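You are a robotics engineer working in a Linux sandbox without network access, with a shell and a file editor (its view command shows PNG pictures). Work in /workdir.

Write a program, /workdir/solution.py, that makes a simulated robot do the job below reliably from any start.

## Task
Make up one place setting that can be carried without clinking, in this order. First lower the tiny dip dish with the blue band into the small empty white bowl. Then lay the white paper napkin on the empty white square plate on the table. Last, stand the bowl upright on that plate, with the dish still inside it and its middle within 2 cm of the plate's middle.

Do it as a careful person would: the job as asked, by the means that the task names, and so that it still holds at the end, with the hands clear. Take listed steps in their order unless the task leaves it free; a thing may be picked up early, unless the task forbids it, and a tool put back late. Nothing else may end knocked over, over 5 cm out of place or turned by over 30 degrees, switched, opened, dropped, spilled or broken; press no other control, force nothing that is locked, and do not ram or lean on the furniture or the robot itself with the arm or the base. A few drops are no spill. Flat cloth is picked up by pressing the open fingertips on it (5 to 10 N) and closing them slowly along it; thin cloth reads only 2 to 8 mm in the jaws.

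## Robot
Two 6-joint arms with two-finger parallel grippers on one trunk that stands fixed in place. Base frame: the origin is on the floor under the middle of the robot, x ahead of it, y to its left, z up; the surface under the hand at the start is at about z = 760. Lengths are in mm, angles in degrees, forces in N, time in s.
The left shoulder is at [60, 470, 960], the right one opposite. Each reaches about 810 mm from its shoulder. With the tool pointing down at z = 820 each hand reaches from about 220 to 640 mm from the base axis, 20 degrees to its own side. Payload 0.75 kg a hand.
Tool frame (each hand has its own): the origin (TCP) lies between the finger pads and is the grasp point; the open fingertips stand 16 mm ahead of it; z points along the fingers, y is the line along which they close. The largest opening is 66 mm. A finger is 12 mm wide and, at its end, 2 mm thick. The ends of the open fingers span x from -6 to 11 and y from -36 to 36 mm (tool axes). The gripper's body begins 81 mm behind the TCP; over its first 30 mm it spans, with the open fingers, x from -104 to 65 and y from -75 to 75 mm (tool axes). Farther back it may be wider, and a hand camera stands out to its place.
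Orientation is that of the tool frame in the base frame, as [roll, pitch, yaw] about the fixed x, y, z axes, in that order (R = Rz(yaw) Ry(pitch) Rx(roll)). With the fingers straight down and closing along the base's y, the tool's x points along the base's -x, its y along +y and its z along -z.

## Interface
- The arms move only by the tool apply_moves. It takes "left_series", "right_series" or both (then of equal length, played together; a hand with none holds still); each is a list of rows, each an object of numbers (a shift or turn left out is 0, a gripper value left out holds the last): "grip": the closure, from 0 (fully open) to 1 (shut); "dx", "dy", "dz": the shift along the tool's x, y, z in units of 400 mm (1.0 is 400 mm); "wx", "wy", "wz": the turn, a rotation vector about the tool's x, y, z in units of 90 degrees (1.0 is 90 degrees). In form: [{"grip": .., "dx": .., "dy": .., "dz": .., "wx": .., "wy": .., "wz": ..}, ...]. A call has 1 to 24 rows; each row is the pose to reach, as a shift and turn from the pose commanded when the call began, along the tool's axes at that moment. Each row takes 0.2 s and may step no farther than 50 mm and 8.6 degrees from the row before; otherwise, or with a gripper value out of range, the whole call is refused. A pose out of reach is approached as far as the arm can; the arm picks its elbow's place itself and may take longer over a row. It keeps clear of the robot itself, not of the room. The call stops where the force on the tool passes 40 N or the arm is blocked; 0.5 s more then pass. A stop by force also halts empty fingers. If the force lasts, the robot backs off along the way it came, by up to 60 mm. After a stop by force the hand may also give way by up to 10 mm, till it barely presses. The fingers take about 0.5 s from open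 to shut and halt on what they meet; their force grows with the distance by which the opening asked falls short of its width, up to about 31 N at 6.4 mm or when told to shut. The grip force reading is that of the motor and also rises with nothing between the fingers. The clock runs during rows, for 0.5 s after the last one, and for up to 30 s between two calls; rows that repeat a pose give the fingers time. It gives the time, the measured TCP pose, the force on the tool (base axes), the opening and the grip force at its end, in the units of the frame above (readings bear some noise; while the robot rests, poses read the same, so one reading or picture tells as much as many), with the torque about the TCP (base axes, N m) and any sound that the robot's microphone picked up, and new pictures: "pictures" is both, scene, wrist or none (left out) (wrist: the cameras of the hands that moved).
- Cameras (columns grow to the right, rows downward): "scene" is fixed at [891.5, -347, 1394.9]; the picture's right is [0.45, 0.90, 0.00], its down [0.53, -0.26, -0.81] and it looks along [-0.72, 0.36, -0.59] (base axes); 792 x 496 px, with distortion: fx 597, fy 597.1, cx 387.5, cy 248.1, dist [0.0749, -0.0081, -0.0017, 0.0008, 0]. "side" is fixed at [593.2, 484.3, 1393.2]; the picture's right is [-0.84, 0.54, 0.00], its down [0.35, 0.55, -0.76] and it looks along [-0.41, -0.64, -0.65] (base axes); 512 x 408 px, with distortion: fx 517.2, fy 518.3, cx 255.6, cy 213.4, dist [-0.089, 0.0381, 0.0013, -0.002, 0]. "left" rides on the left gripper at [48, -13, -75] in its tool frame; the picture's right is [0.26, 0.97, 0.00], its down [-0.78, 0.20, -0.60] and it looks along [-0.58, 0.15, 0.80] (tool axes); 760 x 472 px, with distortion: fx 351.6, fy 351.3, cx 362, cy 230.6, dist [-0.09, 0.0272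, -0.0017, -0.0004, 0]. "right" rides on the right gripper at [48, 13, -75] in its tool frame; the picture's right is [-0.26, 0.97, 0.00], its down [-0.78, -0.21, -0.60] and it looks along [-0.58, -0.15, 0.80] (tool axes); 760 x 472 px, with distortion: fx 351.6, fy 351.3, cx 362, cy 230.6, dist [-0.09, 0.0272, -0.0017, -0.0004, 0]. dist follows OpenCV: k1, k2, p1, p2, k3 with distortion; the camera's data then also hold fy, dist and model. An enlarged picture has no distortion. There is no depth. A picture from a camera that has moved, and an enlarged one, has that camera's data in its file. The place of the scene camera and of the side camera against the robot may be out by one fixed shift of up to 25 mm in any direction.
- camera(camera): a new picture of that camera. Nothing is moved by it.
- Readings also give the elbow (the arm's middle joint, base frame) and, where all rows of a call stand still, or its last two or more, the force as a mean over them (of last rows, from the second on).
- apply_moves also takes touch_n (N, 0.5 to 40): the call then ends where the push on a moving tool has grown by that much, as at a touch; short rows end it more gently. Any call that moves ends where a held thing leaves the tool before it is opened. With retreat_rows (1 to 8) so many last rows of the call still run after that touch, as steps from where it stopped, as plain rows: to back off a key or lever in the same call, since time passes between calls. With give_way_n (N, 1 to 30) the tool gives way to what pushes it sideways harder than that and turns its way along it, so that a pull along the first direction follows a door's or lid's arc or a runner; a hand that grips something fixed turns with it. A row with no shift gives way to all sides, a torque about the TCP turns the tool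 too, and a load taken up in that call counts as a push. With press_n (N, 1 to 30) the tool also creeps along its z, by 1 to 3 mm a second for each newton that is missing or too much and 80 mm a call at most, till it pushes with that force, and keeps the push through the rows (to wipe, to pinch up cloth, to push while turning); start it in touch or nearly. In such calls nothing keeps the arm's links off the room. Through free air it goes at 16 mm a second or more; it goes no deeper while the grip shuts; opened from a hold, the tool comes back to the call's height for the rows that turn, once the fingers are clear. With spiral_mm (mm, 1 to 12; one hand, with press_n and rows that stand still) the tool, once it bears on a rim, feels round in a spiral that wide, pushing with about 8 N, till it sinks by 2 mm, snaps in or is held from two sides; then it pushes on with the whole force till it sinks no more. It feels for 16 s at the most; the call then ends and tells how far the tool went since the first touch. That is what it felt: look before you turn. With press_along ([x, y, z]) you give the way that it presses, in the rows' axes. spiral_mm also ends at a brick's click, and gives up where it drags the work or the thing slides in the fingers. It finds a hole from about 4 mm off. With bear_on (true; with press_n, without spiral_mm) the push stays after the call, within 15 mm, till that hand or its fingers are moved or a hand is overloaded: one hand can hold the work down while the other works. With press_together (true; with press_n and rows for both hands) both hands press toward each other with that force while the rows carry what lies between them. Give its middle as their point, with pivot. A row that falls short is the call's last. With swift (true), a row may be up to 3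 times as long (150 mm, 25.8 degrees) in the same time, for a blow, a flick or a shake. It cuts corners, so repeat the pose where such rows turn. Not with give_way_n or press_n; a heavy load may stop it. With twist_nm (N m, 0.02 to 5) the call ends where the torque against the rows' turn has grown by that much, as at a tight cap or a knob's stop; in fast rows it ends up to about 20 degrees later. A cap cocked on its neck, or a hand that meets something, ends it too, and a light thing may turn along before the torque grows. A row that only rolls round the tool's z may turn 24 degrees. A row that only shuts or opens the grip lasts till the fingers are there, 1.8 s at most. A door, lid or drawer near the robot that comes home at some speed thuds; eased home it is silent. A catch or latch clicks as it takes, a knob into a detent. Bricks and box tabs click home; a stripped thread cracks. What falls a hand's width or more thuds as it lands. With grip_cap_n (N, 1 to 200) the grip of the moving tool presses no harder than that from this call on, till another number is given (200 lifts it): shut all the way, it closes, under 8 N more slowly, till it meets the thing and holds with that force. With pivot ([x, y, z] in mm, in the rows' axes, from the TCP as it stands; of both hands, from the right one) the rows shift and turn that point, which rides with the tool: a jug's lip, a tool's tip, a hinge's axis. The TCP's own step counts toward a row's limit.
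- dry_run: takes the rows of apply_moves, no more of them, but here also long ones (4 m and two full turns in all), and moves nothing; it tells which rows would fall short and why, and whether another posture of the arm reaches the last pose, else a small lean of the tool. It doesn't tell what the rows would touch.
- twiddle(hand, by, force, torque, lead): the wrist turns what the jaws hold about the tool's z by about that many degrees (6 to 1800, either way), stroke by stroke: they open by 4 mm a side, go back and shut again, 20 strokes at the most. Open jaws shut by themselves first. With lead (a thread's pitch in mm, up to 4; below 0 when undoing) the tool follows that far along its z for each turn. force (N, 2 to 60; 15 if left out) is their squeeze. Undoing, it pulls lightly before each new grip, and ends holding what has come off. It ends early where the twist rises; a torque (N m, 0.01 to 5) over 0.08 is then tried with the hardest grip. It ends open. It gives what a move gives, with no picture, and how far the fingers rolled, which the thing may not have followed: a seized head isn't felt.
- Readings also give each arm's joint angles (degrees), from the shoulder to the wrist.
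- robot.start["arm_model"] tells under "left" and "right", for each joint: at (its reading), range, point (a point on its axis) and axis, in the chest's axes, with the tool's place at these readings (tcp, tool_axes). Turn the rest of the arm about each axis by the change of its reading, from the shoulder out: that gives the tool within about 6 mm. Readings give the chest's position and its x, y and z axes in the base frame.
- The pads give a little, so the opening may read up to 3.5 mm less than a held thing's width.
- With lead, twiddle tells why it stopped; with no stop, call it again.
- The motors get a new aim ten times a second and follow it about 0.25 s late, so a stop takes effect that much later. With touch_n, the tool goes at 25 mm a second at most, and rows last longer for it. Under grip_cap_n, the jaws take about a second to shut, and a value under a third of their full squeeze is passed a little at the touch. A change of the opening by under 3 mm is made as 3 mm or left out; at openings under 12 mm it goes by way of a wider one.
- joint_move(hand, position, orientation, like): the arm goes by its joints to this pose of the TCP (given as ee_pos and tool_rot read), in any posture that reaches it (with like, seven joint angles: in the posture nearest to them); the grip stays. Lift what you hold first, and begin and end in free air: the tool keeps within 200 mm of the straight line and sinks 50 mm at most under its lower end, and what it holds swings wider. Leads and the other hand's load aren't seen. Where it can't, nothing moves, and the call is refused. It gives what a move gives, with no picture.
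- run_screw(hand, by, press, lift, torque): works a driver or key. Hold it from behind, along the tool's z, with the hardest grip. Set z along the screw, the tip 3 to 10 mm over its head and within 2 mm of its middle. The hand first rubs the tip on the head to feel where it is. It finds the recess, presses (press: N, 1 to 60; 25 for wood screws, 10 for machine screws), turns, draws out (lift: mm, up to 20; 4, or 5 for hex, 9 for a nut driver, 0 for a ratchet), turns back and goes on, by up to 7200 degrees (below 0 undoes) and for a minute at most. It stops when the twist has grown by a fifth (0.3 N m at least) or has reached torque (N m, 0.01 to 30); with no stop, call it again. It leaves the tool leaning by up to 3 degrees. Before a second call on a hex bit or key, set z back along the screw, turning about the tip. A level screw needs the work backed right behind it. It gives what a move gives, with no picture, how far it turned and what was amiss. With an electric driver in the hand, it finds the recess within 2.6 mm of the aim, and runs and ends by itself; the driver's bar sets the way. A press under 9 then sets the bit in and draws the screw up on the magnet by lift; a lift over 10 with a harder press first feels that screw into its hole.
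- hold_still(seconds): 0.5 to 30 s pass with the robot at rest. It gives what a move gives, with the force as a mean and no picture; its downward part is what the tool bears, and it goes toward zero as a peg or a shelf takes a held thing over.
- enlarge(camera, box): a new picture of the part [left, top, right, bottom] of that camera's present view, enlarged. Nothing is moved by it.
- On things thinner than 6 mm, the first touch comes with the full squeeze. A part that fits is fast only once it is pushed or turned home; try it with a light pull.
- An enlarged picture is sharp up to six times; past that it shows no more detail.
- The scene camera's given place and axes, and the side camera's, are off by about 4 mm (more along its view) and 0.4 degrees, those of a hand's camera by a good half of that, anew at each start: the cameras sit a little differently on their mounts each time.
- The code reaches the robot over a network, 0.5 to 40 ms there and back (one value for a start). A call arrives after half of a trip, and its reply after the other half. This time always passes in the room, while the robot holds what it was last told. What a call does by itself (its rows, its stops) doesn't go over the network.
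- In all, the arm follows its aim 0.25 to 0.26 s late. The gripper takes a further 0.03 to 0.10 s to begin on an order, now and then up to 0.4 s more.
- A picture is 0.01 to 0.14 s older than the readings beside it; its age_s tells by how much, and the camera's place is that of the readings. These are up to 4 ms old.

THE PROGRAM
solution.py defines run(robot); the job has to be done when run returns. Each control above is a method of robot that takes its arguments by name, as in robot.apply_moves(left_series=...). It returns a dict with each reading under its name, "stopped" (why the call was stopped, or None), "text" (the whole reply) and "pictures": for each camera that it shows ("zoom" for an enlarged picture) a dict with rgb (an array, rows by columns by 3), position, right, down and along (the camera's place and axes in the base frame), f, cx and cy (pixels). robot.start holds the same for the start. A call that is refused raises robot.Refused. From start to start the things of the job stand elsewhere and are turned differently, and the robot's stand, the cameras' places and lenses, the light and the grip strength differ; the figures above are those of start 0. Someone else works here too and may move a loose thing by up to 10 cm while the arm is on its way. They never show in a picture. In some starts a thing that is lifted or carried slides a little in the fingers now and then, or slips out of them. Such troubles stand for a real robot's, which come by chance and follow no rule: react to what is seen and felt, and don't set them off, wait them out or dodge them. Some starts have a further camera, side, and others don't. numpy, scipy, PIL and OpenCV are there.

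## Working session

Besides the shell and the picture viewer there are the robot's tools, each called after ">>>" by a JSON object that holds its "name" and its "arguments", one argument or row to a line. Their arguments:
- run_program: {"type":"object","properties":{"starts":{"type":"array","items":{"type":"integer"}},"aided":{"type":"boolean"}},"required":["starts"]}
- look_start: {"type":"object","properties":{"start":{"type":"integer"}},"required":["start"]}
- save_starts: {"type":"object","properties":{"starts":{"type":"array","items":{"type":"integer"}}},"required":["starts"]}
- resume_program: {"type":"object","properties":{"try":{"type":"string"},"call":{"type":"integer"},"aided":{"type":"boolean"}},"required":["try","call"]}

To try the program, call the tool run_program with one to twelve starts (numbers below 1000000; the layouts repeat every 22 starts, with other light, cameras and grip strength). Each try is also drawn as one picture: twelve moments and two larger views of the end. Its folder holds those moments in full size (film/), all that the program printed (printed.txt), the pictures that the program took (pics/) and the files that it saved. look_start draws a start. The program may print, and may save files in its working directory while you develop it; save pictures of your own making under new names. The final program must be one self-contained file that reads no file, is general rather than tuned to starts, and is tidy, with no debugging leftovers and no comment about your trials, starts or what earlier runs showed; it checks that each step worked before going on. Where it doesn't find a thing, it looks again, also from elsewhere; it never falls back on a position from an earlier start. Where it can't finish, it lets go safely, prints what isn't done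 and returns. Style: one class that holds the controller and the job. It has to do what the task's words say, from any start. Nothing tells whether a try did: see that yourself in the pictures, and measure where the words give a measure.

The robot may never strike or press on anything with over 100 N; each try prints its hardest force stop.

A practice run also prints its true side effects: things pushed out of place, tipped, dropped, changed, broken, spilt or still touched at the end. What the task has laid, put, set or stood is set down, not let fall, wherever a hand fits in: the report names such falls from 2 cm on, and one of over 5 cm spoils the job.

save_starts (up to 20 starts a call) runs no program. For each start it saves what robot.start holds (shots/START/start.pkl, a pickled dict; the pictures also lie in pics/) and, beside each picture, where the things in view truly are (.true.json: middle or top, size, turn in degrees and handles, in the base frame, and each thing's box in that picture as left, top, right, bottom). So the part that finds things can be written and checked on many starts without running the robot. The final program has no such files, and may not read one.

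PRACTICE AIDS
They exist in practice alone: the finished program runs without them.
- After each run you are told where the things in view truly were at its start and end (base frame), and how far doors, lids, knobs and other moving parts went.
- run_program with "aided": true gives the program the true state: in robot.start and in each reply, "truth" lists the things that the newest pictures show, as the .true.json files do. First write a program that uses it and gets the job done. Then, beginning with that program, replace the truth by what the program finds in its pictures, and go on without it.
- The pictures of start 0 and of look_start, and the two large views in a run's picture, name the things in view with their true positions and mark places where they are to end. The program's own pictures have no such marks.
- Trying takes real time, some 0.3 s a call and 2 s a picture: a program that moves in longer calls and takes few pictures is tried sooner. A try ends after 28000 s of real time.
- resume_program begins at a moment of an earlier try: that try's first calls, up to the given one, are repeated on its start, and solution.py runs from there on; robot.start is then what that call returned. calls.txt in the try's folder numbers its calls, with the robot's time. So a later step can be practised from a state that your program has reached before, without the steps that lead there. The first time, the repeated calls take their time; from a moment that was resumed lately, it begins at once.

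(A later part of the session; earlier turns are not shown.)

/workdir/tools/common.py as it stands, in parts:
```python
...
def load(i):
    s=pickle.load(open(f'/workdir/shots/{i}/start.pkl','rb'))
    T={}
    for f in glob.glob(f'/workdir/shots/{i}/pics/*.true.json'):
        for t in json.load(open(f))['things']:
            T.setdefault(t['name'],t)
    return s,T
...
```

```bash
cd /workdir && sed -n 295,422p src/job.py
```

```text
    def has_moved(self, kind):
        """Whether the fixed cameras show the marked thing elsewhere; its place then follows."""
        for name, middle in self.marks.items():
            cam = self.picture(name)
            things = spot(cam, kind, middle, 130, 8, 1.0)
            if things and things[0]["belief"] > 0.4:
                shift = level(onto_level(cam, project(cam, things[0]["middle"]), middle[2])[0] - middle)
                if np.linalg.norm(shift) < 7:
                    return False
                self.place[kind] = self.place[kind] + shift
                self.marks = {other: place + shift for other, place in self.marks.items()}
                return True
        return False

    def look_at_held(self, least_depth=0.0):
        """Measures how the dish or the bowl sits in the fingers. Returns the picture without it."""
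        cam, (position, axes), kind = self.picture(), self.pose(), self.held["kind"]
        side, radius = CAMERA_SIDE[self.hand], RADIUS[kind] - 1.5
        square = axes @ turn([side * WALL, 0, 0]) @ np.diag([1.0, -1.0, -1.0])
        before = swing(square[:, 2], axes @ self.held["upright"]) @ square
        guesses = [(self.held_place(), before)] + [
            (position + axes @ [x, 0, z] - side * radius * frame[:, 1], frame)
            for frame in (square, before) for x in (-6, 6) for z in (-9, -4, 1, 6, 11)]
        thing = max((fit(cam, kind, *guess, (8, 2, 6), (3, 8), span=4) for guess in guesses),
                    key=lambda thing: thing["score"] - np.linalg.norm(thing["middle"] - self.held_place()) / 100)
        if thing["score"] < 0.4 or self.opening() < 0.8:
            raise self.setback(f"the {kind} does not show in the fingers")
        self.held.update(middle=axes.T @ (thing["middle"] - position), upright=axes.T @ thing["axes"][:, 2])
        if self.rim_in_fingers(thing)[1] < least_depth:
            raise self.setback(f"the {kind} hangs by too little of its rim")
        return hide(cam, [vessel_solid(thing)])

    def rim_in_fingers(self, vessel):
        """How far a rim lies to one side of the middle between the fingers, and how deep behind their tips."""
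        position, axes = self.pose()
        rim = (vessel["middle"] + np.mean(outline(vessel["kind"], 360)[0], 0) @ vessel["axes"].T - position) @ axes
        nearest = rim[np.argmin(np.linalg.norm(rim[:, :2], axis=1))]
        return np.linalg.norm(nearest[:2]), FINGERTIP - nearest[2]

    # ---- Choosing hands and places

    def distance(self, hand, kind):
        return apart(self.place[kind], SHOULDER[hand])

    def strain(self, hand, thing, goal):
        """By how much taking a thing to another would overstretch an arm."""
        return max(self.distance(hand, thing) - TAKE_REACH, self.distance(hand, goal) - PUT_REACH)

    def heading_at(self, point):
        """The way that the hand faces at a point.

        Where the arm has length to spare that is straight ahead, which keeps the hand's back off the things beside it.
        """
        outwards = unit(level(point - SHOULDER[self.hand]))
        spare = np.clip((PUT_REACH - apart(point, SHOULDER[self.hand])) / 2, 0, 55)
        return turn(UP * np.clip(-np.degrees(np.arctan2(outwards[1], outwards[0])), -spare, spare)) @ outwards

    def tilt_to_reach(self, point):
        """How far the fingers have to point outwards for the arm to reach a point on the table."""
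        excess = apart(point, SHOULDER[self.hand]) - (WRIST_REACH - 12)
        return float(np.degrees(np.arcsin(np.clip(excess / WRIST_TO_TCP, 0, 0.7))))

    def pinch_tilt(self, kind, middle):
        """The fingers lean as the wall does, and more where the arm's length asks for it."""
        return max(WALL, self.tilt_to_reach(middle - unit(level(middle - SHOULDER[self.hand])) * RADIUS[kind]))

    def crowding(self, position, axes, opening, *but):
        """How far the hand at a pose would reach into the things, with a margin round them."""
        body = np.array([[x, y, -81] for x in (-104, -50, 0, 65) for y in (-75, 0, 75)]) @ axes.T + position
        points = np.vstack([body, *finger_solids(position, axes, opening)])
        return max([0.0] + [np.minimum(RADIUS[kind] + 5 - np.linalg.norm((points - place)[:, :2], axis=1),
                                       place[2] + 4 - points[:, 2]).max()
                            for kind, place in self.place.items() if kind not in but])

    def free_spot(self, kind, near, hands):
        """A place for a thing on the clear part of the table between the others, in easy reach of the hands."""
        known = self.stood + list(self.place.values())
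        clear = cv2.convexHull(np.array(known, np.float32)[:, :2].copy())
        but = (kind, "dish") if kind == "bowl" and self.done[0] else (kind,)

        def cost(point):
            outside = -cv2.pointPolygonTest(clear, tuple(map(float, point[:2])), True)
            stretch = max(apart(point, SHOULDER[hand]) for hand in hands) - (PUT_REACH - 25)
            overlap = max(RADIUS[kind] + RADIUS[other] + (45 if other == "bowl" else 25) - apart(point, place)
                          for other, place in self.place.items() if other not in but)
            return apart(point, near) + 10 * max(outside, 0) + 8 * max(stretch, 0) + 15 * max(overlap, 0)

        offsets = np.arange(-220, 221, 10)
        return min((np.array([near[0] + x, near[1] + y, TABLE + HEIGHT[kind]]) for x in offsets for y in offsets), key=cost)

    def hand_for(self, thing, goal):
        """Takes up the hand that reaches both. Where none does, moves the bowl nearer and returns False."""
        best = min(SHOULDER, key=lambda hand: self.strain(hand, thing, goal))
        if self.strain(best, thing, goal) > 0 and "bowl" in (thing, goal):
            other = goal if thing == "bowl" else thing
            partner = min(SHOULDER, key=lambda hand: self.distance(hand, other))
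            if self.distance(partner, "bowl") > (TAKE_REACH if thing == "bowl" else PUT_REACH):
                self.use(min(SHOULDER, key=lambda hand: self.distance(hand, "bowl")))
                self.take(self.find("bowl"))
                self.set_aside({self.hand, partner})
                return False
            best = partner
        self.use(best)
        return True

    # ---- Handling the dish and the bowl

    def pinch_pose(self, vessel, dish):
        """The pose for a pinch on a rim, on a side with room for the fingers, and its depth."""
        kind, middle = vessel["kind"], vessel["middle"]
        upright, options = swing(UP, vessel["axes"][:, 2]), []
        for aside in (0, 20, -20, 40, -40, 65, -65, 90):
            heading = turn(UP * CAMERA_SIDE[self.hand] * aside) @ self.heading_at(middle)
            axes = upright @ tool_axes(self.hand, heading, self.pinch_tilt(kind, middle))
            rim = middle - upright @ heading * (RADIUS[kind] - 2.0)
            depth, but = PINCH_DEPTH[kind], ("dish", kind, "napkin")
            cost = abs(aside) / 10 + 3 * apart(rim, within_reach(self.hand, rim, axes))
            cost += 3 * self.crowding(rim, axes, PINCH_OPENING[kind], *but)
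            if dish:
                free = rim[2] - (dish["middle"] - swing(UP, dish["axes"][:, 2]) @ heading * RADIUS["dish"])[2] - 1
                depth = float(np.clip(free, 11, depth))
                cost += 2 * max(0, PINCH_DEPTH[kind] - free)
            options.append((cost, rim - axes[:, 2] * (FINGERTIP - depth), axes, depth))
        return min(options, key=lambda option: option[0])[1:]

    def straddle(self, vessel):
        """Brings the open fingers down astride a rim. Returns the vessel as it is seen from there."""
        kind = vessel["kind"]
```

```bash
cd /workdir && cat src/vision.py
```

```text
import cv2
import numpy as np
from scipy.spatial.transform import Rotation

TABLE = 760.0
UP = np.array([0.0, 0.0, 1.0])

# Height of each thing's rim over its foot, and its largest radius.
HEIGHT = {"dish": 30.0, "bowl": 57.0, "plate": 20.0, "napkin": 1.5}
RADIUS = {"dish": 42.5, "bowl": 54.0, "plate": 106.0, "napkin": 68.0}
# The inner and the outer circle that show as a rim's edges: radius, and depth under the rim's top.
RINGS = {"dish": ((40.6, 0.0), (42.4, 1.2)), "bowl": ((51.7, 0.0), (53.9, 0.6))}
NAPKIN_HALF = 48.5
PLATE_DEPTH = 10.5


def turn(vector):
    """Rotation matrix of a rotation vector in degrees."""
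    return Rotation.from_rotvec(vector, degrees=True).as_matrix()


def turn_vector(matrix):
    return Rotation.from_matrix(matrix).as_rotvec(degrees=True)


def unit(vector):
    return vector / (np.linalg.norm(vector, axis=-1, keepdims=True) + 1e-12)


def level(vector):
    return np.array([vector[0], vector[1], 0.0])


def apart(a, b):
    return float(np.linalg.norm(level(a - b)))


def lean_of(axes):
    """How far a thing's upright is from the vertical, in degrees."""
    return float(np.degrees(np.arccos(np.clip(axes[2, 2], -1, 1))))


def project(cam, points):
    """Pixels of points in the base frame; far outside for those not ahead."""
    rel = np.atleast_2d(points) - cam["position"]
    depth = np.maximum(rel @ cam["along"], 1e-3)
    x, y = rel @ cam["right"] / depth, rel @ cam["down"] / depth
    k1, k2, p1, p2 = cam.get("dist", np.zeros(5))[:4]
    r2 = np.minimum(x * x + y * y, 2.0)
    gain = 1 + k1 * r2 + k2 * r2 * r2
    u = x * gain + 2 * p1 * x * y + p2 * (r2 + 2 * x * x)
    v = y * gain + 2 * p2 * x * y + p1 * (r2 + 2 * y * y)
    pixels = np.c_[cam["f"] * u + cam["cx"], cam.get("fy", cam["f"]) * v + cam["cy"]]
    return np.clip(pixels, -2e4, 2e4)


def rays(cam, pixels):
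    """Directions in the base frame of the sight lines through pixels."""
    matrix = np.array([[cam["f"], 0, cam["cx"]], [0, cam.get("fy", cam["f"]), cam["cy"]], [0, 0, 1]])
    flat = cv2.undistortPoints(np.asarray(pixels, float).reshape(-1, 1, 2), matrix,
                               np.asarray(cam.get("dist", np.zeros(5)), float))[:, 0]
    return cam["along"] + flat[:, :1] * cam["right"] + flat[:, 1:] * cam["down"]


def onto_level(cam, pixels, z):
    way = rays(cam, pixels)
    return cam["position"] + way * ((z - cam["position"][2]) / np.minimum(way[:, 2:], -1e-3))


def sample(image, pixels):
    pixels = pixels.astype(np.float32)
    return cv2.remap(image, pixels[..., 0], pixels[..., 1], cv2.INTER_LINEAR, borderMode=cv2.BORDER_REPLICATE)


def prepare(cam):
    """Adds to a picture its gradients, its noise level and masks of the usable and of the deep blue pixels."""
    cam = dict(cam)
    image = cv2.GaussianBlur(cam["rgb"].astype(np.float32), (0, 0), 0.9)
    cam["smooth"] = image
    cam["gx"] = cv2.Scharr(image, -1, 1, 0) / 32
    cam["gy"] = cv2.Scharr(image, -1, 0, 1) / 32
    cam["floor"] = 0.8 + 1.8 * float(np.median(np.hypot(cam["gx"].mean(2), cam["gy"].mean(2))))
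    cam["white"] = float(np.percentile(image.mean(2), 90))
    blue = tint(image)
    cam["blue"] = cv2.dilate((blue > np.median(blue) + 0.11).astype(np.float32), np.ones((3, 3), np.uint8), iterations=2)
    free = np.zeros(image.shape[:2], np.uint8)
    free[3:-3, 3:-3] = 1
    cam["free"] = free
    return cam


def hide(cam, solids):
    """The picture without what lies behind convex sets of points."""
    cam = {key: value for key, value in cam.items() if key != "edges"}
    cam["free"] = cam["free"].copy()
    for solid in solids:
        cv2.fillConvexPoly(cam["free"], cv2.convexHull(project(cam, solid).astype(np.int32)), 0)
    return cam


def turned(cam, spin, about):
    """The picture as taken by a camera that is turned about a point."""
    cam = {key: spin @ value if key in ("right", "down", "along") else value for key, value in cam.items()}
    return dict(cam, position=about + spin @ (cam["position"] - about))


def usable(cam, pixels):
    rows, cols = cam["free"].shape
    u, v = np.round(pixels).astype(int).T
    return cam["free"][np.clip(v, 0, rows - 1), np.clip(u, 0, cols - 1)] > 0


def outline(kind, count):
    """Rings of points on a thing's edges about its rim's middle, and their outward normals."""
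    angle = (np.arange(count) + 0.5) * 2 * np.pi / count
    out = np.c_[np.cos(angle), np.sin(angle), np.zeros(count)]
    if kind in RINGS:
        return [out * radius - UP * depth for radius, depth in RINGS[kind]], out
    if kind == "plate":
        waves = np.cos(np.outer(angle, [4, 8, 12, 16])) @ [-0.051, 0.012, -0.0044, 0.002]
        points = out * (98.7 * (1 + waves))[:, None]
        return [points], unit(np.cross(np.roll(points, -1, 0) - np.roll(points, 1, 0), UP))
    side = np.round(angle / (np.pi / 2)) * np.pi / 2
    normals = np.c_[np.cos(side), np.sin(side), np.zeros(count)]
    return [NAPKIN_HALF * (normals + np.cross(UP, normals) * ((angle - side) / (np.pi / 4))[:, None])], normals


def edge_points(cam):
    """Sharp edges of a picture: pixels, unit normals and weights."""
    if "edges" not in cam:
        gx, gy = cam["gx"], cam["gy"]
        xx, yy, xy = (gx * gx).mean(2), (gy * gy).mean(2), (gx * gy).mean(2)
        size = np.sqrt(xx + yy)
        broad = np.hypot(cv2.GaussianBlur(gx.mean(2), (0, 0), 3), cv2.GaussianBlur(gy.mean(2), (0, 0), 3))
        sharp = size - broad
        v, u = np.nonzero((sharp > 0.5 * cam["floor"]) & (cam["free"] > 0))
        angle = 0.5 * np.arctan2(2 * xy[v, u], xx[v, u] - yy[v, u])
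        pixels, normals = np.c_[u, v].astype(float), np.c_[np.cos(angle), np.sin(angle)]
        ahead, behind = (size[tuple(np.round(pixels + sign * normals).astype(int).T[::-1])] for sign in (1, -1))
        keep = (size[v, u] >= ahead) & (size[v, u] >= behind)
        strength = sharp[v, u][keep] ** 2
        cam["edges"] = pixels[keep], normals[keep], strength / (strength + cam["floor"] ** 2)
    return cam["edges"]


def candidates(cam, kind, guess, reach, scales, most=5):
    """Likely rim middles and turns within reach of a guess, by votes of the edges seen from above."""
    cell = 2.0
    blur = {"dish": 1.0, "bowl": 1.1, "plate": 1.5, "napkin": 1.7}[kind]
    pad = int(RADIUS[kind] * max(scales) / cell) + 3
    half = int(reach / cell) + pad
    pixels, normals, weights = edge_points(cam)
    here = onto_level(cam, pixels, guess[2])
    step = (onto_level(cam, pixels + normals[:, ::-1] * [-1, 1], guess[2]) - here)[:, :2] / cell
    index = np.round((here[:, :2] - guess[:2]) / cell).astype(int) + half
    length = np.linalg.norm(step, axis=1)
    keep = ((index >= 0) & (index <= 2 * half)).all(1) & (length < 4)
    if kind == "bowl":
        keep &= cam["blue"][tuple(pixels.astype(int).T[::-1])] == 0
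    angle = 2 * np.arctan2(step[keep, 0], -step[keep, 1])
    field = np.zeros((2 * half + 1, 2 * half + 1, 2), np.float32)
    np.add.at(field, (index[keep, 1], index[keep, 0]),
              np.c_[np.cos(angle), np.sin(angle)] * (weights * length)[keep, None])
    field = cv2.GaussianBlur(field, (0, 0), blur) * blur * 2.5
    field /= np.maximum(1.0, np.linalg.norm(field, axis=2, keepdims=True))
    rings, outward = outline(kind, 120)
    points = np.mean(rings, axis=0)
    best = np.full((2 * (half - pad) + 1,) * 2, -1.0, np.float32)
    choice = np.zeros(best.shape + (2,))
    for scale in scales:
        for yaw in (0,) if kind in RINGS else range(0, 90, 6):
            spin = turn(UP * yaw)
            at = np.round(points @ spin.T * scale / cell).astype(int) + pad
            angle = 2 * (np.arctan2(outward[:, 1], outward[:, 0]) + np.radians(yaw))
            template = np.zeros((2 * pad + 1, 2 * pad + 1, 2), np.float32)
            np.add.at(template, (at[:, 1], at[:, 0]), np.c_[np.cos(angle), np.sin(angle)] / len(points))
            votes = cv2.matchTemplate(field, template, cv2.TM_CCORR)
            choice[votes > best] = scale, yaw
            best = np.maximum(best, votes)
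    found = []
    for _ in range(most):
        row, col = np.unravel_index(np.argmax(best), best.shape)
        if best[row, col] < 0.08:
            break
        scale, yaw = choice[row, col]
        middle = guess + cell * np.array([col - half + pad, row - half + pad, 0])
        found.append((cam["position"] + (middle - cam["position"]) / scale, turn(UP * yaw)))
        cv2.circle(best, (int(col), int(row)), 5, -1.0, -1)
    return found


def edge_offsets(cam, kind, pixels, normals, span):
    """For each place on an outline, how far along its normal the best edge lies, and how clear that is.

    pixels holds one row of places for each ring; the rings of a rim are looked for together.
    """
    steps = np.linspace(-2 * span - 1, 2 * span + 1, 41)
    line = (pixels[:, :, None] + normals[:, None] * steps[:, None]).reshape(-1, len(steps), 2)
    gx, gy = (sample(cam[key], line).reshape(*pixels.shape[:2], len(steps), 3) for key in ("gx", "gy"))
    nx, ny = normals[:, :1, None], normals[:, 1:, None]
    across, along = gx * nx + gy * ny, gy * nx - gx * ny
    strength = np.sqrt((across ** 2).mean(3)) - 2 * np.sqrt((along ** 2).mean(3))
    if kind == "dish":
        # Into the blue band red falls most, and out of it red gains most or all colours fall.
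        strength[0] = np.minimum(strength[0], np.maximum(across[0, ..., 2], 0) - across[0, ..., 0])
        strength[1] *= np.where(across[1, ..., 0] > across[1, ..., 2], 0.7, 0.1)
    if kind == "bowl":
        # The rim's top is lighter than the wall inside it, and mostly than what lies outside.
        strength[0] *= across[0].mean(2) > 0
        strength[1] *= np.where(across[1].mean(2) < 0, 1.0, 0.4)
        strength *= 1 - sample(cam["blue"], line).reshape(strength.shape)
    if kind == "plate":
        # An edge that is lighter outside is more often that of a gleam on the rim.
        strength[0] *= np.where(across[0].mean(2) < 0, 1.0, 0.35)
    strength = np.maximum(strength, 0)
    total = (strength / (strength + 2 * cam["floor"])).sum(0)
    peak = np.zeros(total.shape, bool)
    peak[:, 1:-1] = (total[:, 1:-1] >= total[:, :-2]) & (total[:, 1:-1] > total[:, 2:])
    merit = peak * total * np.exp(-0.5 * (steps / span) ** 2)
    each, pick = np.arange(len(merit)), np.clip(merit.argmax(1), 1, len(steps) - 2)
    low, top, high = (total[each, pick + k] for k in (-1, 0, 1))
    shift = np.clip(0.5 * (high - low) / np.maximum(2 * top - low - high, 1e-6), -0.5, 0.5)
    power = (strength[:, each, pick] ** 2).sum(0)
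    return steps[pick] + shift * (steps[1] - steps[0]), (merit.max(1) > 0) * power / (power + cam["floor"] ** 2)


def fit(cam, kind, middle, axes, slack, tilt_slack, span=3.0, spin_slack=20.0):
    """Fits a thing's outline to a picture. The slacks (mm, degrees) bound the trust in the guess."""
    rings, outward = outline(kind, 96)
    points, tangents = rings[0], np.cross(UP, outward)
    per_mm = cam["f"] / np.linalg.norm(middle - cam["position"])
    rough = max(0.7, per_mm * (2.5 if kind == "napkin" else 0.4))
    trust = 1 / np.r_[np.broadcast_to(slack, 3), np.broadcast_to(tilt_slack, 2), 1e-3 if kind in RINGS else spin_slack]

    def frame(state):
        return axes @ turn([state[3], state[4], 0]) @ turn(UP * state[5])

    def seen_at(state, local=points):
        return project(cam, middle + axes @ state[:3] + local @ frame(state).T)

    state = np.zeros(6)
    for width in np.maximum(span * per_mm * np.array([1, 1, 0.7, 0.5, 0.35, 0.25, 0.2, 0.2]), 1.3 * rough):
        pixels = seen_at(state)
        normals = unit(seen_at(state, points + tangents) - pixels)[:, ::-1] * [-1, 1]
        normals *= np.sign(((seen_at(state, points + outward) - pixels) * normals).sum(1))[:, None]
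        shown = usable(cam, pixels)
        offsets, clear = edge_offsets(cam, kind, np.array([seen_at(state, ring) for ring in rings]), normals, width)
        slopes = np.stack([((seen_at(state + 0.1 * e) - pixels) * normals).sum(1) / 0.1 for e in np.eye(6)], 1)
        change = np.zeros(6)
        for _ in range(3):
            miss = offsets - slopes @ change
            weight = shown * clear / (1 + (miss / (0.6 * width)) ** 2) / (3 * rough) ** 2
            normal = slopes.T @ (slopes * weight[:, None]) + np.diag(trust ** 2)
            change = np.linalg.solve(normal, slopes.T @ (weight * offsets) - trust ** 2 * state)
        state = state + change
    hits = shown * clear * np.exp(-0.5 * ((offsets - slopes @ change) / rough) ** 2)
    return {"kind": kind, "middle": middle + axes @ state[:3], "axes": frame(state), "shown": shown.mean(),
            "score": hits.sum() / max(shown.sum(), 0.45 * len(shown)), "pixels": pixels, "hits": hits}


def tint(colours):
    """How much bluer than red colours are."""
    return (colours[..., 2] - colours[..., 0]) / (colours[..., 2] + colours[..., 0] + 20)


def blueness(cam, thing):
    """How much bluer the outer edge of a round thing is than its inside, in its bluer third."""
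    angle = np.linspace(0, 2 * np.pi, 48, endpoint=False)
    out = np.c_[np.cos(angle), np.sin(angle), 0 * angle] @ thing["axes"].T
    radius = RADIUS[thing["kind"]]
    pixels = np.stack([project(cam, thing["middle"] + out * (radius + d)) for d in (-12, -2, -1, 0, 1, 2.5)], 1)
    blue = tint(sample(cam["smooth"], pixels))
    gain = (blue[:, 1:].max(1) - blue[:, 0])[usable(cam, pixels[:, 2])]
    return float(np.percentile(gain, 80)) if len(gain) else 0.0


def finger_solids(position, axes, opening):
    """Convex point sets, a little oversize, that hold the two fingers."""
    # Sections of a finger: place along the tool's z, extent along its x, and thickness.
    sections = np.array([[-70, -30, 26, 60], [-42, -24, 22, 30], [-20, -17, 15, 15], [17.5, -8, 7.5, 4]])
    sections = np.array([np.interp(np.linspace(0, 3, 13), range(4), column) for column in sections.T]).T
    return [np.array([[x, sign * (opening / 2 + y), z] for z, back, front, thick in sections
                      for x in (back, 0, front) for y in (-1.5, thick)]) @ axes.T + position for sign in (1, -1)]


def vessel_solid(vessel):
    """A convex point set, a little oversize, that holds a dish or a bowl."""
    out = outline(vessel["kind"], 24)[1] * (RADIUS[vessel["kind"]] + 3)
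    depth = UP * HEIGHT[vessel["kind"]]
    points = np.vstack([out + UP * 2, 0.85 * out - 0.6 * depth, 0.55 * out - depth])
    return vessel["middle"] + points @ vessel["axes"].T


def inside(cam, thing, low, high):
    """Colours of a thing's face between two shares of its outline, and the share of sharp edges there."""
    ring = outline(thing["kind"], 40)[0][-1]
    depth = 0.4 * HEIGHT[thing["kind"]] * (thing["kind"] == "plate")
    points = np.vstack([ring * share - UP * depth for share in np.linspace(low, high, 6)])
    pixels = project(cam, thing["middle"] + points @ thing["axes"].T)
    pixels = pixels[usable(cam, pixels)][None]
    if pixels.shape[1] < 10:
        return np.zeros((1, 3)), 1.0
    slope = np.hypot(sample(cam["gx"], pixels).mean(2), sample(cam["gy"], pixels).mean(2))
    return sample(cam["smooth"], pixels)[0], float((slope > 2.5 * cam["floor"]).mean())


def belief(cam, thing, empty=True):
    """How well a fitted outline and what lies inside it agree with the looks of its kind, from 0 to 1."""
    colours, busy = inside(cam, thing, 0.15, 0.75)
    grey = colours.mean(1)
    merit = thing["score"] * min(1.0, np.median(grey) / (0.65 * cam["white"])) ** 2
    if empty:
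        merit *= (1 - busy) ** 2
    if thing["kind"] == "dish":
        merit *= np.clip(blueness(cam, thing) / 0.06, 0.3, 1)
    if thing["kind"] == "plate" and empty:
        merit *= np.clip(2 - np.ptp(np.percentile(tint(colours), [10, 90])) / 0.035, 0.3, 1)
    if thing["kind"] == "napkin":
        weakest_side = np.roll(thing["hits"], 12).reshape(4, -1).mean(1).min()
        shading = np.ptp(np.percentile(grey, [10, 90])) / (np.median(grey) + 10)
        merit *= min(1.0, 0.5 + 1.5 * weakest_side) * np.clip(1.6 - shading / 0.25, 0.3, 1)
    return float(merit)


def spot(cam, kind, guess, reach, rise, tilt_slack, empty=False):
    """The things of a kind that a picture may show within reach of a guess and within rise of its height.

    The likeliest comes first.
    """
    height = cam["position"][2] - guess[2]
    count = 1 + int(2 * rise / (0.035 * height))
    scales = height / (height + rise * (2 * np.arange(count) + 1 - count) / count)
    things = [fit(cam, kind, middle, axes, (20, 20, 0.7 * rise), tilt_slack)
              for middle, axes in candidates(cam, kind, guess, reach, scales)]
    things = [dict(thing, belief=belief(cam, thing, empty)) for thing in things
              if abs(thing["middle"][2] - guess[2]) < 1.6 * rise]
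    return sorted(things, key=lambda thing: -thing["belief"])


def glimpse(cam, kind, guess, axes, reach):
    """A bowl or a plate near a guess, where a held thing hides the most of it; None if too little of it shows."""
    guesses = [guess] + [middle for middle, _ in candidates(cam, kind, guess, reach, (0.97, 1.03), 2)]
    thing = max((fit(cam, kind, middle, axes, (8, 8, 3), 1.0, spin_slack=1.5) for middle in guesses),
                key=lambda thing: thing["score"])
    return thing if thing["hits"].mean() > max(0.5 * thing["shown"], 0.07 if kind == "plate" else 0.1) else None


def dish_inside(cam, bowl):
    """The dish that a picture shows in a bowl, or None."""
    leans = [turn(UP * way) @ [lean, 0, 0] for lean, step in ((0, 360), (14, 60), (30, 40)) for way in range(0, 360, step)]
    dishes = [fit(cam, "dish", bowl["middle"] - UP * 13, turn(lean) @ bowl["axes"], 5, 10, span=4) for lean in leans]
    # A circle looks alike in two poses; the more level one is meant.
    dish = max(dishes, key=lambda thing: thing["score"] - lean_of(thing["axes"]) / 400)
    inside_bowl = apart(dish["middle"], bowl["middle"]) < 20
    return dish if inside_bowl and dish["score"] > 0.45 and blueness(cam, dish) > 0.04 else None


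def paper_on(cam, plate):
    """The middle of what is warmer in colour than the plate's glaze, and its size as a share of the napkin's."""
    cell = 2.0
    grid = np.stack(np.meshgrid(*[np.arange(-110, 111, cell)] * 2, [0.0]), -1).reshape(-1, 3)
    ring = outline("plate", 360)[0][0]
    share = np.linalg.norm(grid, axis=1) / np.linalg.norm(ring, axis=1)[
        np.degrees(np.arctan2(grid[:, 1], grid[:, 0])).astype(int)]
    points = plate["middle"] + (grid - np.outer(np.clip(2 - 2 * share, 0, 1), UP * PLATE_DEPTH)) @ plate["axes"].T
    pixels = project(cam, points)
    blue = tint(sample(cv2.GaussianBlur(cam["smooth"], (0, 0), 1.5), pixels[None])[0])
    face = usable(cam, pixels) & (share < 0.94)
    glaze = np.percentile(blue[face & (share > 0.8)], 60)
    side = int(np.sqrt(len(grid)))
    paper = (face & (blue < glaze - 0.025)).reshape(side, side).astype(np.uint8)
    count, labels = cv2.connectedComponents(cv2.morphologyEx(paper, cv2.MORPH_OPEN, np.ones((5, 5), np.uint8)))
    if count < 2:
        return plate["middle"], 0.0
    patch = labels.ravel() == 1 + np.argmax(np.bincount(labels.ravel())[1:])
    return points[patch].mean(0), patch.sum() * (cell / 2 / NAPKIN_HALF) ** 2
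```

```bash
cd /workdir && tools/sm 'runs/025*' 'runs/021*'; ls runs | tail -20
```

```text
021_start2 r:survey@0 l:take d@12 d13 d15 d12 d14 d15 tilt7/8 r:take n@41 td-7 td-2 paper(16.2,4.8,0.81) tilt7/8 l:take b@69 d11 d14 !!row 20 (left hand): the held thing left the to tilt1/1 r:take b@92 d9 d17 d7 td-0 tilt0/0 END [T, T, T] 173.1 real 353  dish [391 -68 795] tilt 0 bowl [391 -68 797] tilt 0 plate [390 -69 770] tilt 0 [398 -65 771] top 795.0 open 0.91
021_start3 r:survey@0 r:take d@12 d14 d8 d13 d7 d8 tilt1/1 r:take n@44 td-3 td1 paper(20.4,11.1,0.76) tilt1/1 r:take b@71 d13 d17 d16 td6 tilt0/0 END [T, T, T] 143.1 real 347  dish [358 -157 795] tilt 0 bowl [358 -157 797] tilt 0 plate [359 -155 770] tilt 0 [378 -146 772] top 786.0 open 0.92
021_start5 r:survey@0 l:take b@8 d13 d9 l:set_aside@18 td1 r:take d@31 d14 d11 d10 d14 d12 tilt2/1 r:take n@61 td-9 td-4 paper(11.3,7.1,0.72) tilt1/1 r:take b@88 d11 d15 d21 td4 tilt1/0 END [T, T, T] 171.4 real 382  dish [354 -155 795] tilt 0 bowl [354 -155 797] tilt 0 plate [350 -153 770] tilt 0 [357 -151 772] top 787.0 open 0.83
021_start6 r:survey@0 l:take b@8 d14 d12 l:set_aside@16 td-0 r:take d@29 d13 d8 d9 d8 d3 !!the dish hangs by too little of its rim () r:set_aside@45 td-6 r:take d@59 d13 d11 d8 d7 d8 tilt27/28 l:level_dish@82 tilt9/11 r:take n@97 td-0 !!the fingers shut on no napkin () paper(40.5,75.2,0.08) r:take n@114 td3 !!the fingers shut on no napkin () paper(39.,74.8,0.10) r:take n@132 !!the napkin is gone from under the fingers () paper(39.6,74.9,0.09) r:take n@145 !!the napkin is gone from under the fingers () paper(40.9,74.8,0.08) r:take n@158 td4 !!the fingers shut on no napkin () paper(40.4,74.4,0.09) r:take n@177 td7 td-2 paper(15.9,0.5,0.56) tilt9/11 r:take b@206 d12 d15 d12 td-5 tilt1/0 END [T, T, T] 324.4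 real 651  dish [336 -164 795] tilt 0 bowl [336 -164 797] tilt 0 plate [333 -162 770] tilt 0 [351 -159 771] top 786.0 open 0.77
021_start7 r:survey@0 l:take b@8 d14 d16 l:set_aside@16 td1 r:take d@30 d11 d10 d11 d21 d10 tilt28/29 l:level_dish@60 tilt28/28 l:level_dish@68 tilt28/28 l:level_dish@76 tilt14/13 r:take n@90 td5 td3 paper(11.7,11.8,0.74) tilt12/13 r:take b@117 d9 d9 d9 td-4 tilt28/29 END [T, T, T] 227.7 real 464  dish [312 -115 800] tilt 29 bowl [303 -114 797] tilt 0 plate [305 -110 770] tilt 0 [314 -103 772] top 789.0 open 0.86
021_start8 r:survey@0 l:take d@12 d13 d6 d6 d5 d6 tilt2/1 r:take n@45 td-5 td-8 paper(9.,19.7,0.63) tilt2/1 r:take b@76 d11 !!row 6 (right hand): the held thing left the to tilt1/1 r:take b@92 d9 d8 d5 td-0 tilt2/1 END [T, T, T] 165.9 real 372  dish [351 -158 796] tilt 1 bowl [351 -158 797] tilt 0 plate [346 -153 770] tilt 0 [375 -144 773] top 789.0 open 0.9
025_start10 r:survey@0 l:take d@12 d13 d11 d12 d12 d13 tilt0/1 r:take n@43 td-2 td1 paper(10.3,14.2,0.67) tilt2/1 r:take b@70 d12 d14 d8 td-3 tilt1/0 END [T, T, T] 145.2 real 317  dish [376 -102 795] tilt 0 bowl [376 -102 797] tilt 0 plate [379 -100 770] tilt 0 [385 -95 772] top 793.0 open 0.83
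025_start11 r:survey@0 r:take d@12 d12 d13 d9 d8 d8 tilt1/2 r:take n@47 td-4 td-2 paper(11.8,-9.2,0.79) tilt3/2 r:take b@76 d14 d16 d14 td1 tilt1/0 END [T, T, T] 149.8 real 321  dish [400 -204 795] tilt 0 bowl [400 -204 797] tilt 0 plate [399 -203 770] tilt 0 [404 -215 772] top 786.0 open 0.83
025_start12 r:survey@0 l:take d@12 d14 d11 d12 d12 d12 tilt18/19 l:level_dish@35 tilt18/19 l:level_dish@40 tilt18/19 l:level_dish@45 tilt18/19 l:level_dish@50 tilt18/19 l:level_dish@55 r:take n@62 td-4 td-3 paper(5.,-25.5,0.36) tilt17/19 l:take b@90 d14 d20 d23 td7 tilt2/1 END [T, T, T] 198.2 real 411  dish [429 -59 795] tilt 1 bowl [429 -59 797] tilt 1 plate [420 -50 770] tilt 0 [435 -88 772] top 789.0 open 0.48
025_start13 r:survey@0 r:take d@12 d13 d11 d11 d11 d12 tilt2/2 r:take n@42 td-3 td-5 paper(12.4,10.3,0.80) tilt2/2 r:take b@69 d12 d15 d15 td1 tilt1/0 END [T, T, T] 150.7 real 327  dish [384 -194 795] tilt 0 bowl [384 -194 797] tilt 0 plate [382 -189 770] tilt 0 [390 -181 772] top 796.0 open 0.91
025_start15 r:survey@0 l:take d@12 d13 d8 d8 d4 d5 tilt1/0 r:take n@43 td-5 td-12 paper(11.2,17.6,0.65) tilt0/0 r:take b@70 d10 d13 d14 td1 tilt0/0 END [T, T, T] 144.1 real 315  dish [396 -162 795] tilt 0 bowl [396 -162 797] tilt 0 plate [395 -161 770] tilt 0 [399 -148 772] top 798.0 open 0.89
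025_start6 r:survey@0 l:take b@8 d14 d11 l:set_aside@16 td-2 r:take d@29 d13 d12 d12 d12 d4 tilt3/1 r:take n@59 td3 td-6 paper(15.5,25.6,0.97) tilt1/1 r:take b@87 d13 d11 d16 td-1 tilt27/28 r:level_dish@108 tilt26/28 r:level_dish@115 !!the bowl is not where it was thought to be ('bowl',) r:survey@128 !!the bowl is not where it was thought to be ('bowl',) r:survey@147 !!the bowl is not where it was thought to be ('bowl',) r:survey@170 !!the bowl is not where it was thought to be ('bowl',) r:survey@195 !!the bowl is not where it was thought to be ('bowl',) l:survey@207 !!the bowl is not where it was thought to be ('bowl',) l:survey@214 !!the bowl is not where it was thought to be ('bowl',) l:survey@224 !!the bowl is not where it was thought to be ('bowl',) r:survey@237 !!the bowl is not where it was thought to be ('bowl',) r:survey@250 !!the bowl is not where it was thought to be ('bowl',) l:survey@264 !!the bowl is not where it was thought to be ('bowl',) l:survey@278 !!the bowl is not where it was thought to be ('bowl',) END [T, T, F] 428.4 real 729  dish [330 -164 803] tilt 4 bowl [321 -167 804] tilt 25 plate [339 -160 770] tilt 0 [329 -149 771] top 782.0 open 0.96
025_start7 r:survey@0 l:take b@8 d13 d15 l:set_aside@16 td2 r:take d@30 d15 d12 d15 d16 d16 tilt10/10 l:level_dish@53 tilt10/10 l:level_dish@58 tilt10/10 l:level_dish@63 tilt9/10 r:take n@75 td2 td3 paper(13.5,11.1,0.73) tilt10/10 r:take b@102 d15 d14 d14 td0 tilt8/8 END [T, T, T] 194.9 real 396  dish [311 -108 796] tilt 8 bowl [309 -108 797] tilt 0 plate [305 -109 770] tilt 0 [315 -105 771] top 793.0 open 0.86
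025_start9 r:survey@0 r:take d@12 d13 d15 !!row 7 (right hand): the held thing left the to l:take d@32 d13 d12 d11 d11 d11 tilt14/15 l:level_dish@54 tilt14/15 l:level_dish@59 tilt13/15 l:level_dish@64 tilt13/15 l:level_dish@69 tilt14/15 l:level_dish@74 r:take n@81 td-5 td2 paper(8.1,4.1,0.83) tilt13/15 r:take b@108 d11 d12 d13 td4 tilt15/14 r:level_dish@131 tilt12/11 r:level_dish@138 tilt3/3 END [T, T, T] 238.0 real 413  dish [342 -161 795] tilt 3 bowl [342 -162 797] tilt 0 plate [344 -163 770] tilt 0 [349 -158 771] top 791.0 open 0.92
021_start5
021_start6
021_start7
021_start8
022_start7
023_start12
023_start6
023_start7
023_start9
024_start12
024_start6
024_start9
025_start10
025_start11
025_start12
025_start13
025_start15
025_start6
025_start7
025_start9
```

```bash
cd /workdir && cat > tools/tt.py <<'E'
#!/usr/bin/env python3
"""truth of dish/bowl at each dev picture"""
import sys,glob,pickle,numpy as np
np.set_printoptions(precision=1,suppress=True,linewidth=200)
d=sys.argv[1]; lo=int(sys.argv[2]) if len(sys.argv)>2 else 0; hi=int(sys.argv[3]) if len(sys.argv)>3 else 999
for f in sorted(glob.glob(d+'/*.pkl'),key=lambda f:int(f.split('/')[-1].split('_')[0])):
    n=int(f.split('/')[-1].split('_')[0])
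    if not lo<=n<=hi: continue
    p=pickle.load(open(f,'rb')); t=p['truth']
    s=' '.join('%s %s t%s'%(k[:4],np.array(t[k]['centre']),t[k].get('tilt')) for k in('dip dish','small bowl') if k in t)
    print(f.split('/')[-1][:-4],p['hand'][0],p['pose'][0],'w%.1f'%p['opening'],s)
E
chmod +x tools/tt.py; tools/lg runs/025_start6/log.txt | sed -n '/stand_bowl/,$p' | head -60; tools/tt.py runs/025_start6 30 70
```

```text
[81 t139] right stand_bowl 
 40_r_plate b0.77 s0.77 v0.85 [345.7 -143.8 778.5] lean 0.3 T:plate [339 -160 770] tilt 0
 41_r_bowl b0.26 s0.26 v0.82 [339.7 -136.3 819.5] lean 0.6 T:bowl [418 36 788] tilt 0
 42_scene_plate b0.76 s0.76 v1.00 [342.6 -150.4 780.2] lean 0.5 T:plate [339 -160 770] tilt 0
 43_side_plate b0.95 s0.95 v1.00 [346.2 -154. 787. ] lean 0.1 T:plate [339 -160 770] tilt 0
 44_r_bowl b0.83 s0.83 v0.88 [415.2 44.8 810.3] lean 0.6 T:bowl [418 36 788] tilt 0
 45_r_dish b0.00 s0.87 v0.99 [415.3 43.9 797.9] lean 1.6 T:dish [419 36 786] tilt 1
[87 t144] right take bowl
 46_r_dish b0.00 s0.87 v0.99 [415.3 43.9 797.9] lean 1.6 T:dish [419 36 786] tilt 1
 47_r_bowl b0.80 s0.80 v0.72 [416.4 47.5 811.7] lean 0.2 T:bowl [418 36 788] tilt 0
 48_r_bowl b0.00 s0.71 v0.68 [415.9 47.6 811.6] lean 0.1 T:bowl [418 36 788] tilt 0
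 rim_in_fingers [1.1 13.9] w 21.2
 49_r_bowl b0.00 s0.69 v0.52 [416.1 48. 841.3] lean 1.1 T:bowl [417 36 820] tilt 0
 rim_in_fingers [0.4 11.7] w 2.5
 held [-1. -51.6 15.6] [-0.7 -22. -97.5] gf 24.6
 50_scene_plate b0.49 s0.49 v1.00 [342.7 -149.5 780.8] lean 0.3 T:plate [339 -160 770] tilt 0
[96 t154] right lower_bowl 
 51_r_bowl b0.00 s0.72 v0.50 [342.8 -142.1 853.9] lean 2.0 T:bowl [333 -158 827] tilt 0
 rim_in_fingers [1.2 16.1] w 2.5
 held [-2.8 -50. 12.9] [-1.6 -25.1 -96.8] gf 25.2
 52_scene_plate b0.65 s0.65 v1.00 [342.5 -150.4 780. ] lean 0.3 T:plate [339 -160 770] tilt 0
 53_r_plate b0.00 s0.28 v0.14 [346.5 -144.8 777.7] lean 0.0 T:plate [339 -160 770] tilt 0
 touch_down -0.6535172373114619 w 2.5
 54_scene_plate b0.66 s0.66 v1.00 [342.5 -150.4 779.9] lean 0.5 T:plate [339 -160 770] tilt 0
[103 t165] right release 
[105 t169] right stand_bowl 
 55_r_plate b0.66 s0.66 v0.85 [346.2 -144.5 779.2] lean 0.4 T:plate [339 -160 770] tilt 0
 56_r_bowl b0.62 s0.62 v0.81 [352.6 -143.3 818.3] lean 0.4 T:bowl [342 -163 797] tilt 0
 57_r_dish b0.00 s0.74 v0.79 [350.6 -147.4 813.9] lean 27.5 T:dish [351 -163 800] tilt 28
[108 t171] right level_dish bowl dish
 58_r_bowl b0.68 s0.68 v0.47 [345.5 -165.1 829. ] lean 0.9 T:bowl [342 -163 797] tilt 0
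[113 t186] right stand_bowl 
 59_r_plate b0.71 s0.71 v0.86 [345.2 -146.4 777.2] lean 1.0 T:plate [339 -160 770] tilt 0
 60_r_bowl b0.67 s0.67 v0.86 [329.5 -144.3 816.4] lean 1.6 T:bowl [320 -163 797] tilt 0
 61_r_dish b0.00 s0.84 v0.85 [327.7 -148.7 813.6] lean 26.4 T:dish [329 -162 800] tilt 28
[115 t190] right level_dish bowl dish
 62_r_bowl b0.65 s0.65 v0.49 [322.3 -166.8 833. ] lean 0.7 T:bowl [320 -163 797] tilt 0
[120 t204] right stand_bowl 
 63_r_plate b0.72 s0.72 v0.84 [346.6 -144.8 778.6] lean 0.5 T:plate [339 -160 770] tilt 0
 64_r_bowl b0.00 s0.32 v0.86 [334.6 -148.8 812.9] lean 1.1 T:bowl [321 -167 804] tilt 25
 65_scene_plate b0.64 s0.64 v1.00 [342.1 -150.9 779.3] lean 0.4 T:plate [339 -160 770] tilt 0
 66_side_plate b0.85 s0.85 v1.00 [346.3 -154. 787.4] lean 0.0 T:plate [339 -160 770] tilt 0
 67_r_bowl b0.43 s0.43 v0.83 [340.5 -144.5 807.1] lean 2.8 T:bowl [321 -167 804] tilt 25
 68_r_bowl b0.00 s0.46 v1.00 [347.7 -156.2 801.9] lean 3.6 T:bowl [321 -167 804] tilt 25
!!!! SETBACK the bowl is not where it was thought to be ('bowl',)
[128 t212] right recover 
[128 t212] right survey 
 69_scene_bowl b0.65 s0.65 v1.00 [320.4 -171.7 792. ] lean 0.9 T:bowl [321 -167 804] tilt 25
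 70_side_bowl b0.49 s0.49 v1.00 [344. -157.8 835.4] lean 0.5 T:bowl [321 -167 804] tilt 25
 71_r_bowl b0.65 s0.65 v0.78 [317.9 -173.4 796.2] lean 0.3 T:bowl [321 -167 804] tilt 25
 72_r_bowl b0.23 s0.23 v1.00 [517.6 35. 813.8] lean 0.1 T:bowl [321 -167 804] tilt 25
 73_r_bowl b0.17 s0.17 v1.00 [233.8 28.4 774.8] lean 0.1 T:bowl [321 -167 804] tilt 25
 74_r_bowl b0.37 s0.37 v0.54 [538.7 -337.9 802.8] lean 0.1 T:bowl [321 -167 804] tilt 25
 {'bowl': array([538.7, -337.9, 817. ]), 'dish': array([419.2, 43.1, 805.3]), 'napkin': array([353.4, -142.2, 772.7]), 'plate': array([345.3, -144.8, 777.8])}
[139 t228] right stand_bowl 
 75_r_plate b0.72 s0.72 v0.82 [345. -143.5 778.1] lean 0.2 T:plate [339 -160 770] tilt 0
 76_r_bowl b0.00 s0.33 v0.88 [335. -147.4 812.4] lean 1.1 T:bowl [321 -167 804] tilt 25
 77_scene_plate b0.65 s0.65 v1.00 [342.2 -150.8 779.5] lean 0.4 T:plate [339 -160 770] tilt 0
 78_side_plate b0.86 s0.86 v1.00 [343.3 -153.5 782.3] lean 0.2 T:plate [339 -160 770] tilt 0
 79_r_bowl b0.24 s0.24 v0.83 [579.3 -334.3 798.5] lean 2.8 T:bowl [321 -167 804] tilt 25
30_l_dish l [340.4  73.4 904. ] w65.5 dip  [419.  36. 786.] t1 smal [418.  36. 788.] t0
31_r_plate r [ 257.9 -201.9  916.3] w66.0 dip  [419.  36. 786.] t1 smal [418.  36. 788.] t0
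32_scene_plate r [ 257.9 -201.9  916.3] w66.0 dip  [419.  36. 786.] t1 smal [418.  36. 788.] t0
33_side_plate r [ 257.9 -201.9  916.3] w66.0 dip  [419.  36. 786.] t1 smal [418.  36. 788.] t0
34_r_napkin r [ 396.9 -362.2  875.3] w66.0 dip  [419.  36. 786.] t1 smal [418.  36. 788.] t0
35_r_napkin r [ 342.2 -353.8  822.1] w32.0 dip  [419.  36. 786.] t1 smal [418.  36. 788.] t0
36_scene_plate r [ 364.5 -337.4  905.8] w1.6 dip  [419.  36. 786.] t1 smal [418.  36. 788.] t0
37_scene_plate r [ 361.7 -139.6  915.1] w1.6 dip  [419.  36. 786.] t1 smal [418.  36. 788.] t0
38_scene_plate r [ 302.7 -164.7  810.2] w1.6 dip  [419.  36. 786.] t1 smal [418.  36. 788.] t0
39_r_plate r [ 266.6 -191.7  917. ] w65.8 dip  [419.  36. 786.] t1 smal [418.  36. 788.] t0
40_r_plate r [ 258.7 -196.1  917.1] w65.8 dip  [419.  36. 786.] t1 smal [418.  36. 788.] t0
41_r_bowl r [ 258.7 -196.1  917.1] w65.8 dip  [419.  36. 786.] t1 smal [418.  36. 788.] t0
42_scene_plate r [ 258.7 -196.1  917.1] w65.8 dip  [419.  36. 786.] t1 smal [418.  36. 788.] t0
43_side_plate r [ 258.7 -196.1  917.1] w65.8 dip  [419.  36. 786.] t1 smal [418.  36. 788.] t0
44_r_bowl r [379.5 -26.7 904.4] w65.8 dip  [419.  36. 786.] t1 smal [418.  36. 788.] t0
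45_r_dish r [379.5 -26.7 904.4] w65.8 dip  [419.  36. 786.] t1 smal [418.  36. 788.] t0
46_r_dish r [379.5 -26.7 904.4] w65.8 dip  [419.  36. 786.] t1 smal [418.  36. 788.] t0
47_r_bowl r [374.5   4.  842.3] w21.2 dip  [419.  36. 786.] t1 smal [418.  36. 788.] t0
48_r_bowl r [380.1   9.5 813.6] w21.2 dip  [419.  36. 786.] t1 smal [418.  36. 788.] t0
49_r_bowl r [379.8   8.2 844.4] w2.5 dip  [423.  43. 823.] t29 smal [417.  36. 820.] t0
50_scene_plate r [379.8   8.2 844.4] w2.5 dip  [423.  43. 824.] t29 smal [417.  37. 821.] t0
51_r_bowl r [ 291.2 -145.   855.5] w2.5 dip  [ 343. -158.  830.] t28 smal [ 333. -158.  827.] t0
52_scene_plate r [ 291.2 -145.   855.5] w2.5 dip  [ 342. -157.  830.] t28 smal [ 333. -157.  827.] t0
53_r_plate r [ 291.2 -145.   855.5] w2.5 dip  [ 342. -157.  830.] t28 smal [ 333. -157.  827.] t0
54_scene_plate r [ 296.4 -147.2  823.4] w2.5 dip  [ 350. -163.  801.] t32 smal [ 341. -163.  798.] t3
55_r_plate r [ 260.4 -195.9  916.3] w66.0 dip  [ 351. -163.  800.] t28 smal [ 342. -163.  797.] t0
56_r_bowl r [ 260.4 -195.9  916.3] w66.0 dip  [ 351. -163.  800.] t28 smal [ 342. -163.  797.] t0
57_r_dish r [ 260.4 -195.9  916.3] w66.0 dip  [ 351. -163.  800.] t28 smal [ 342. -163.  797.] t0
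58_r_bowl r [ 393.5 -143.9  864.5] w0.0 dip  [ 351. -163.  800.] t28 smal [ 342. -163.  797.] t0
59_r_plate r [ 259.6 -197.8  915.4] w65.8 dip  [ 329. -162.  800.] t28 smal [ 320. -163.  797.] t0
60_r_bowl r [ 259.6 -197.8  915.4] w65.8 dip  [ 329. -162.  800.] t28 smal [ 320. -163.  797.] t0
61_r_dish r [ 259.6 -197.8  915.4] w65.8 dip  [ 329. -162.  800.] t28 smal [ 320. -163.  797.] t0
62_r_bowl r [ 371.8 -140.1  861.9] w0.0 dip  [ 329. -162.  800.] t28 smal [ 320. -163.  797.] t0
63_r_plate r [ 258.3 -194.   916.8] w66.0 dip  [ 330. -164.  803.] t4 smal [ 321. -167.  804.] t25
64_r_bowl r [ 258.3 -194.   916.8] w66.0 dip  [ 330. -164.  803.] t4 smal [ 321. -167.  804.] t25
65_scene_plate r [ 258.3 -194.   916.8] w66.0 dip  [ 330. -164.  803.] t4 smal [ 321. -167.  804.] t25
66_side_plate r [ 258.3 -194.   916.8] w66.0 dip  [ 330. -164.  803.] t4 smal [ 321. -167.  804.] t25
67_r_bowl r [ 248.2 -188.7  912.4] w66.0 dip  [ 330. -164.  803.] t4 smal [ 321. -167.  804.] t25
68_r_bowl r [ 246.1 -184.9 1024.9] w66.0 dip  [ 330. -164.  803.] t4 smal [ 321. -167.  804.] t25
69_scene_bowl r [ 279.  -450.9 1021.6] w66.0 dip  [ 330. -164.  803.] t4 smal [ 321. -167.  804.] t25
70_side_bowl r [ 279.  -450.9 1021.6] w66.0 dip  [ 330. -164.  803.] t4 smal [ 321. -167.  804.] t25
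```

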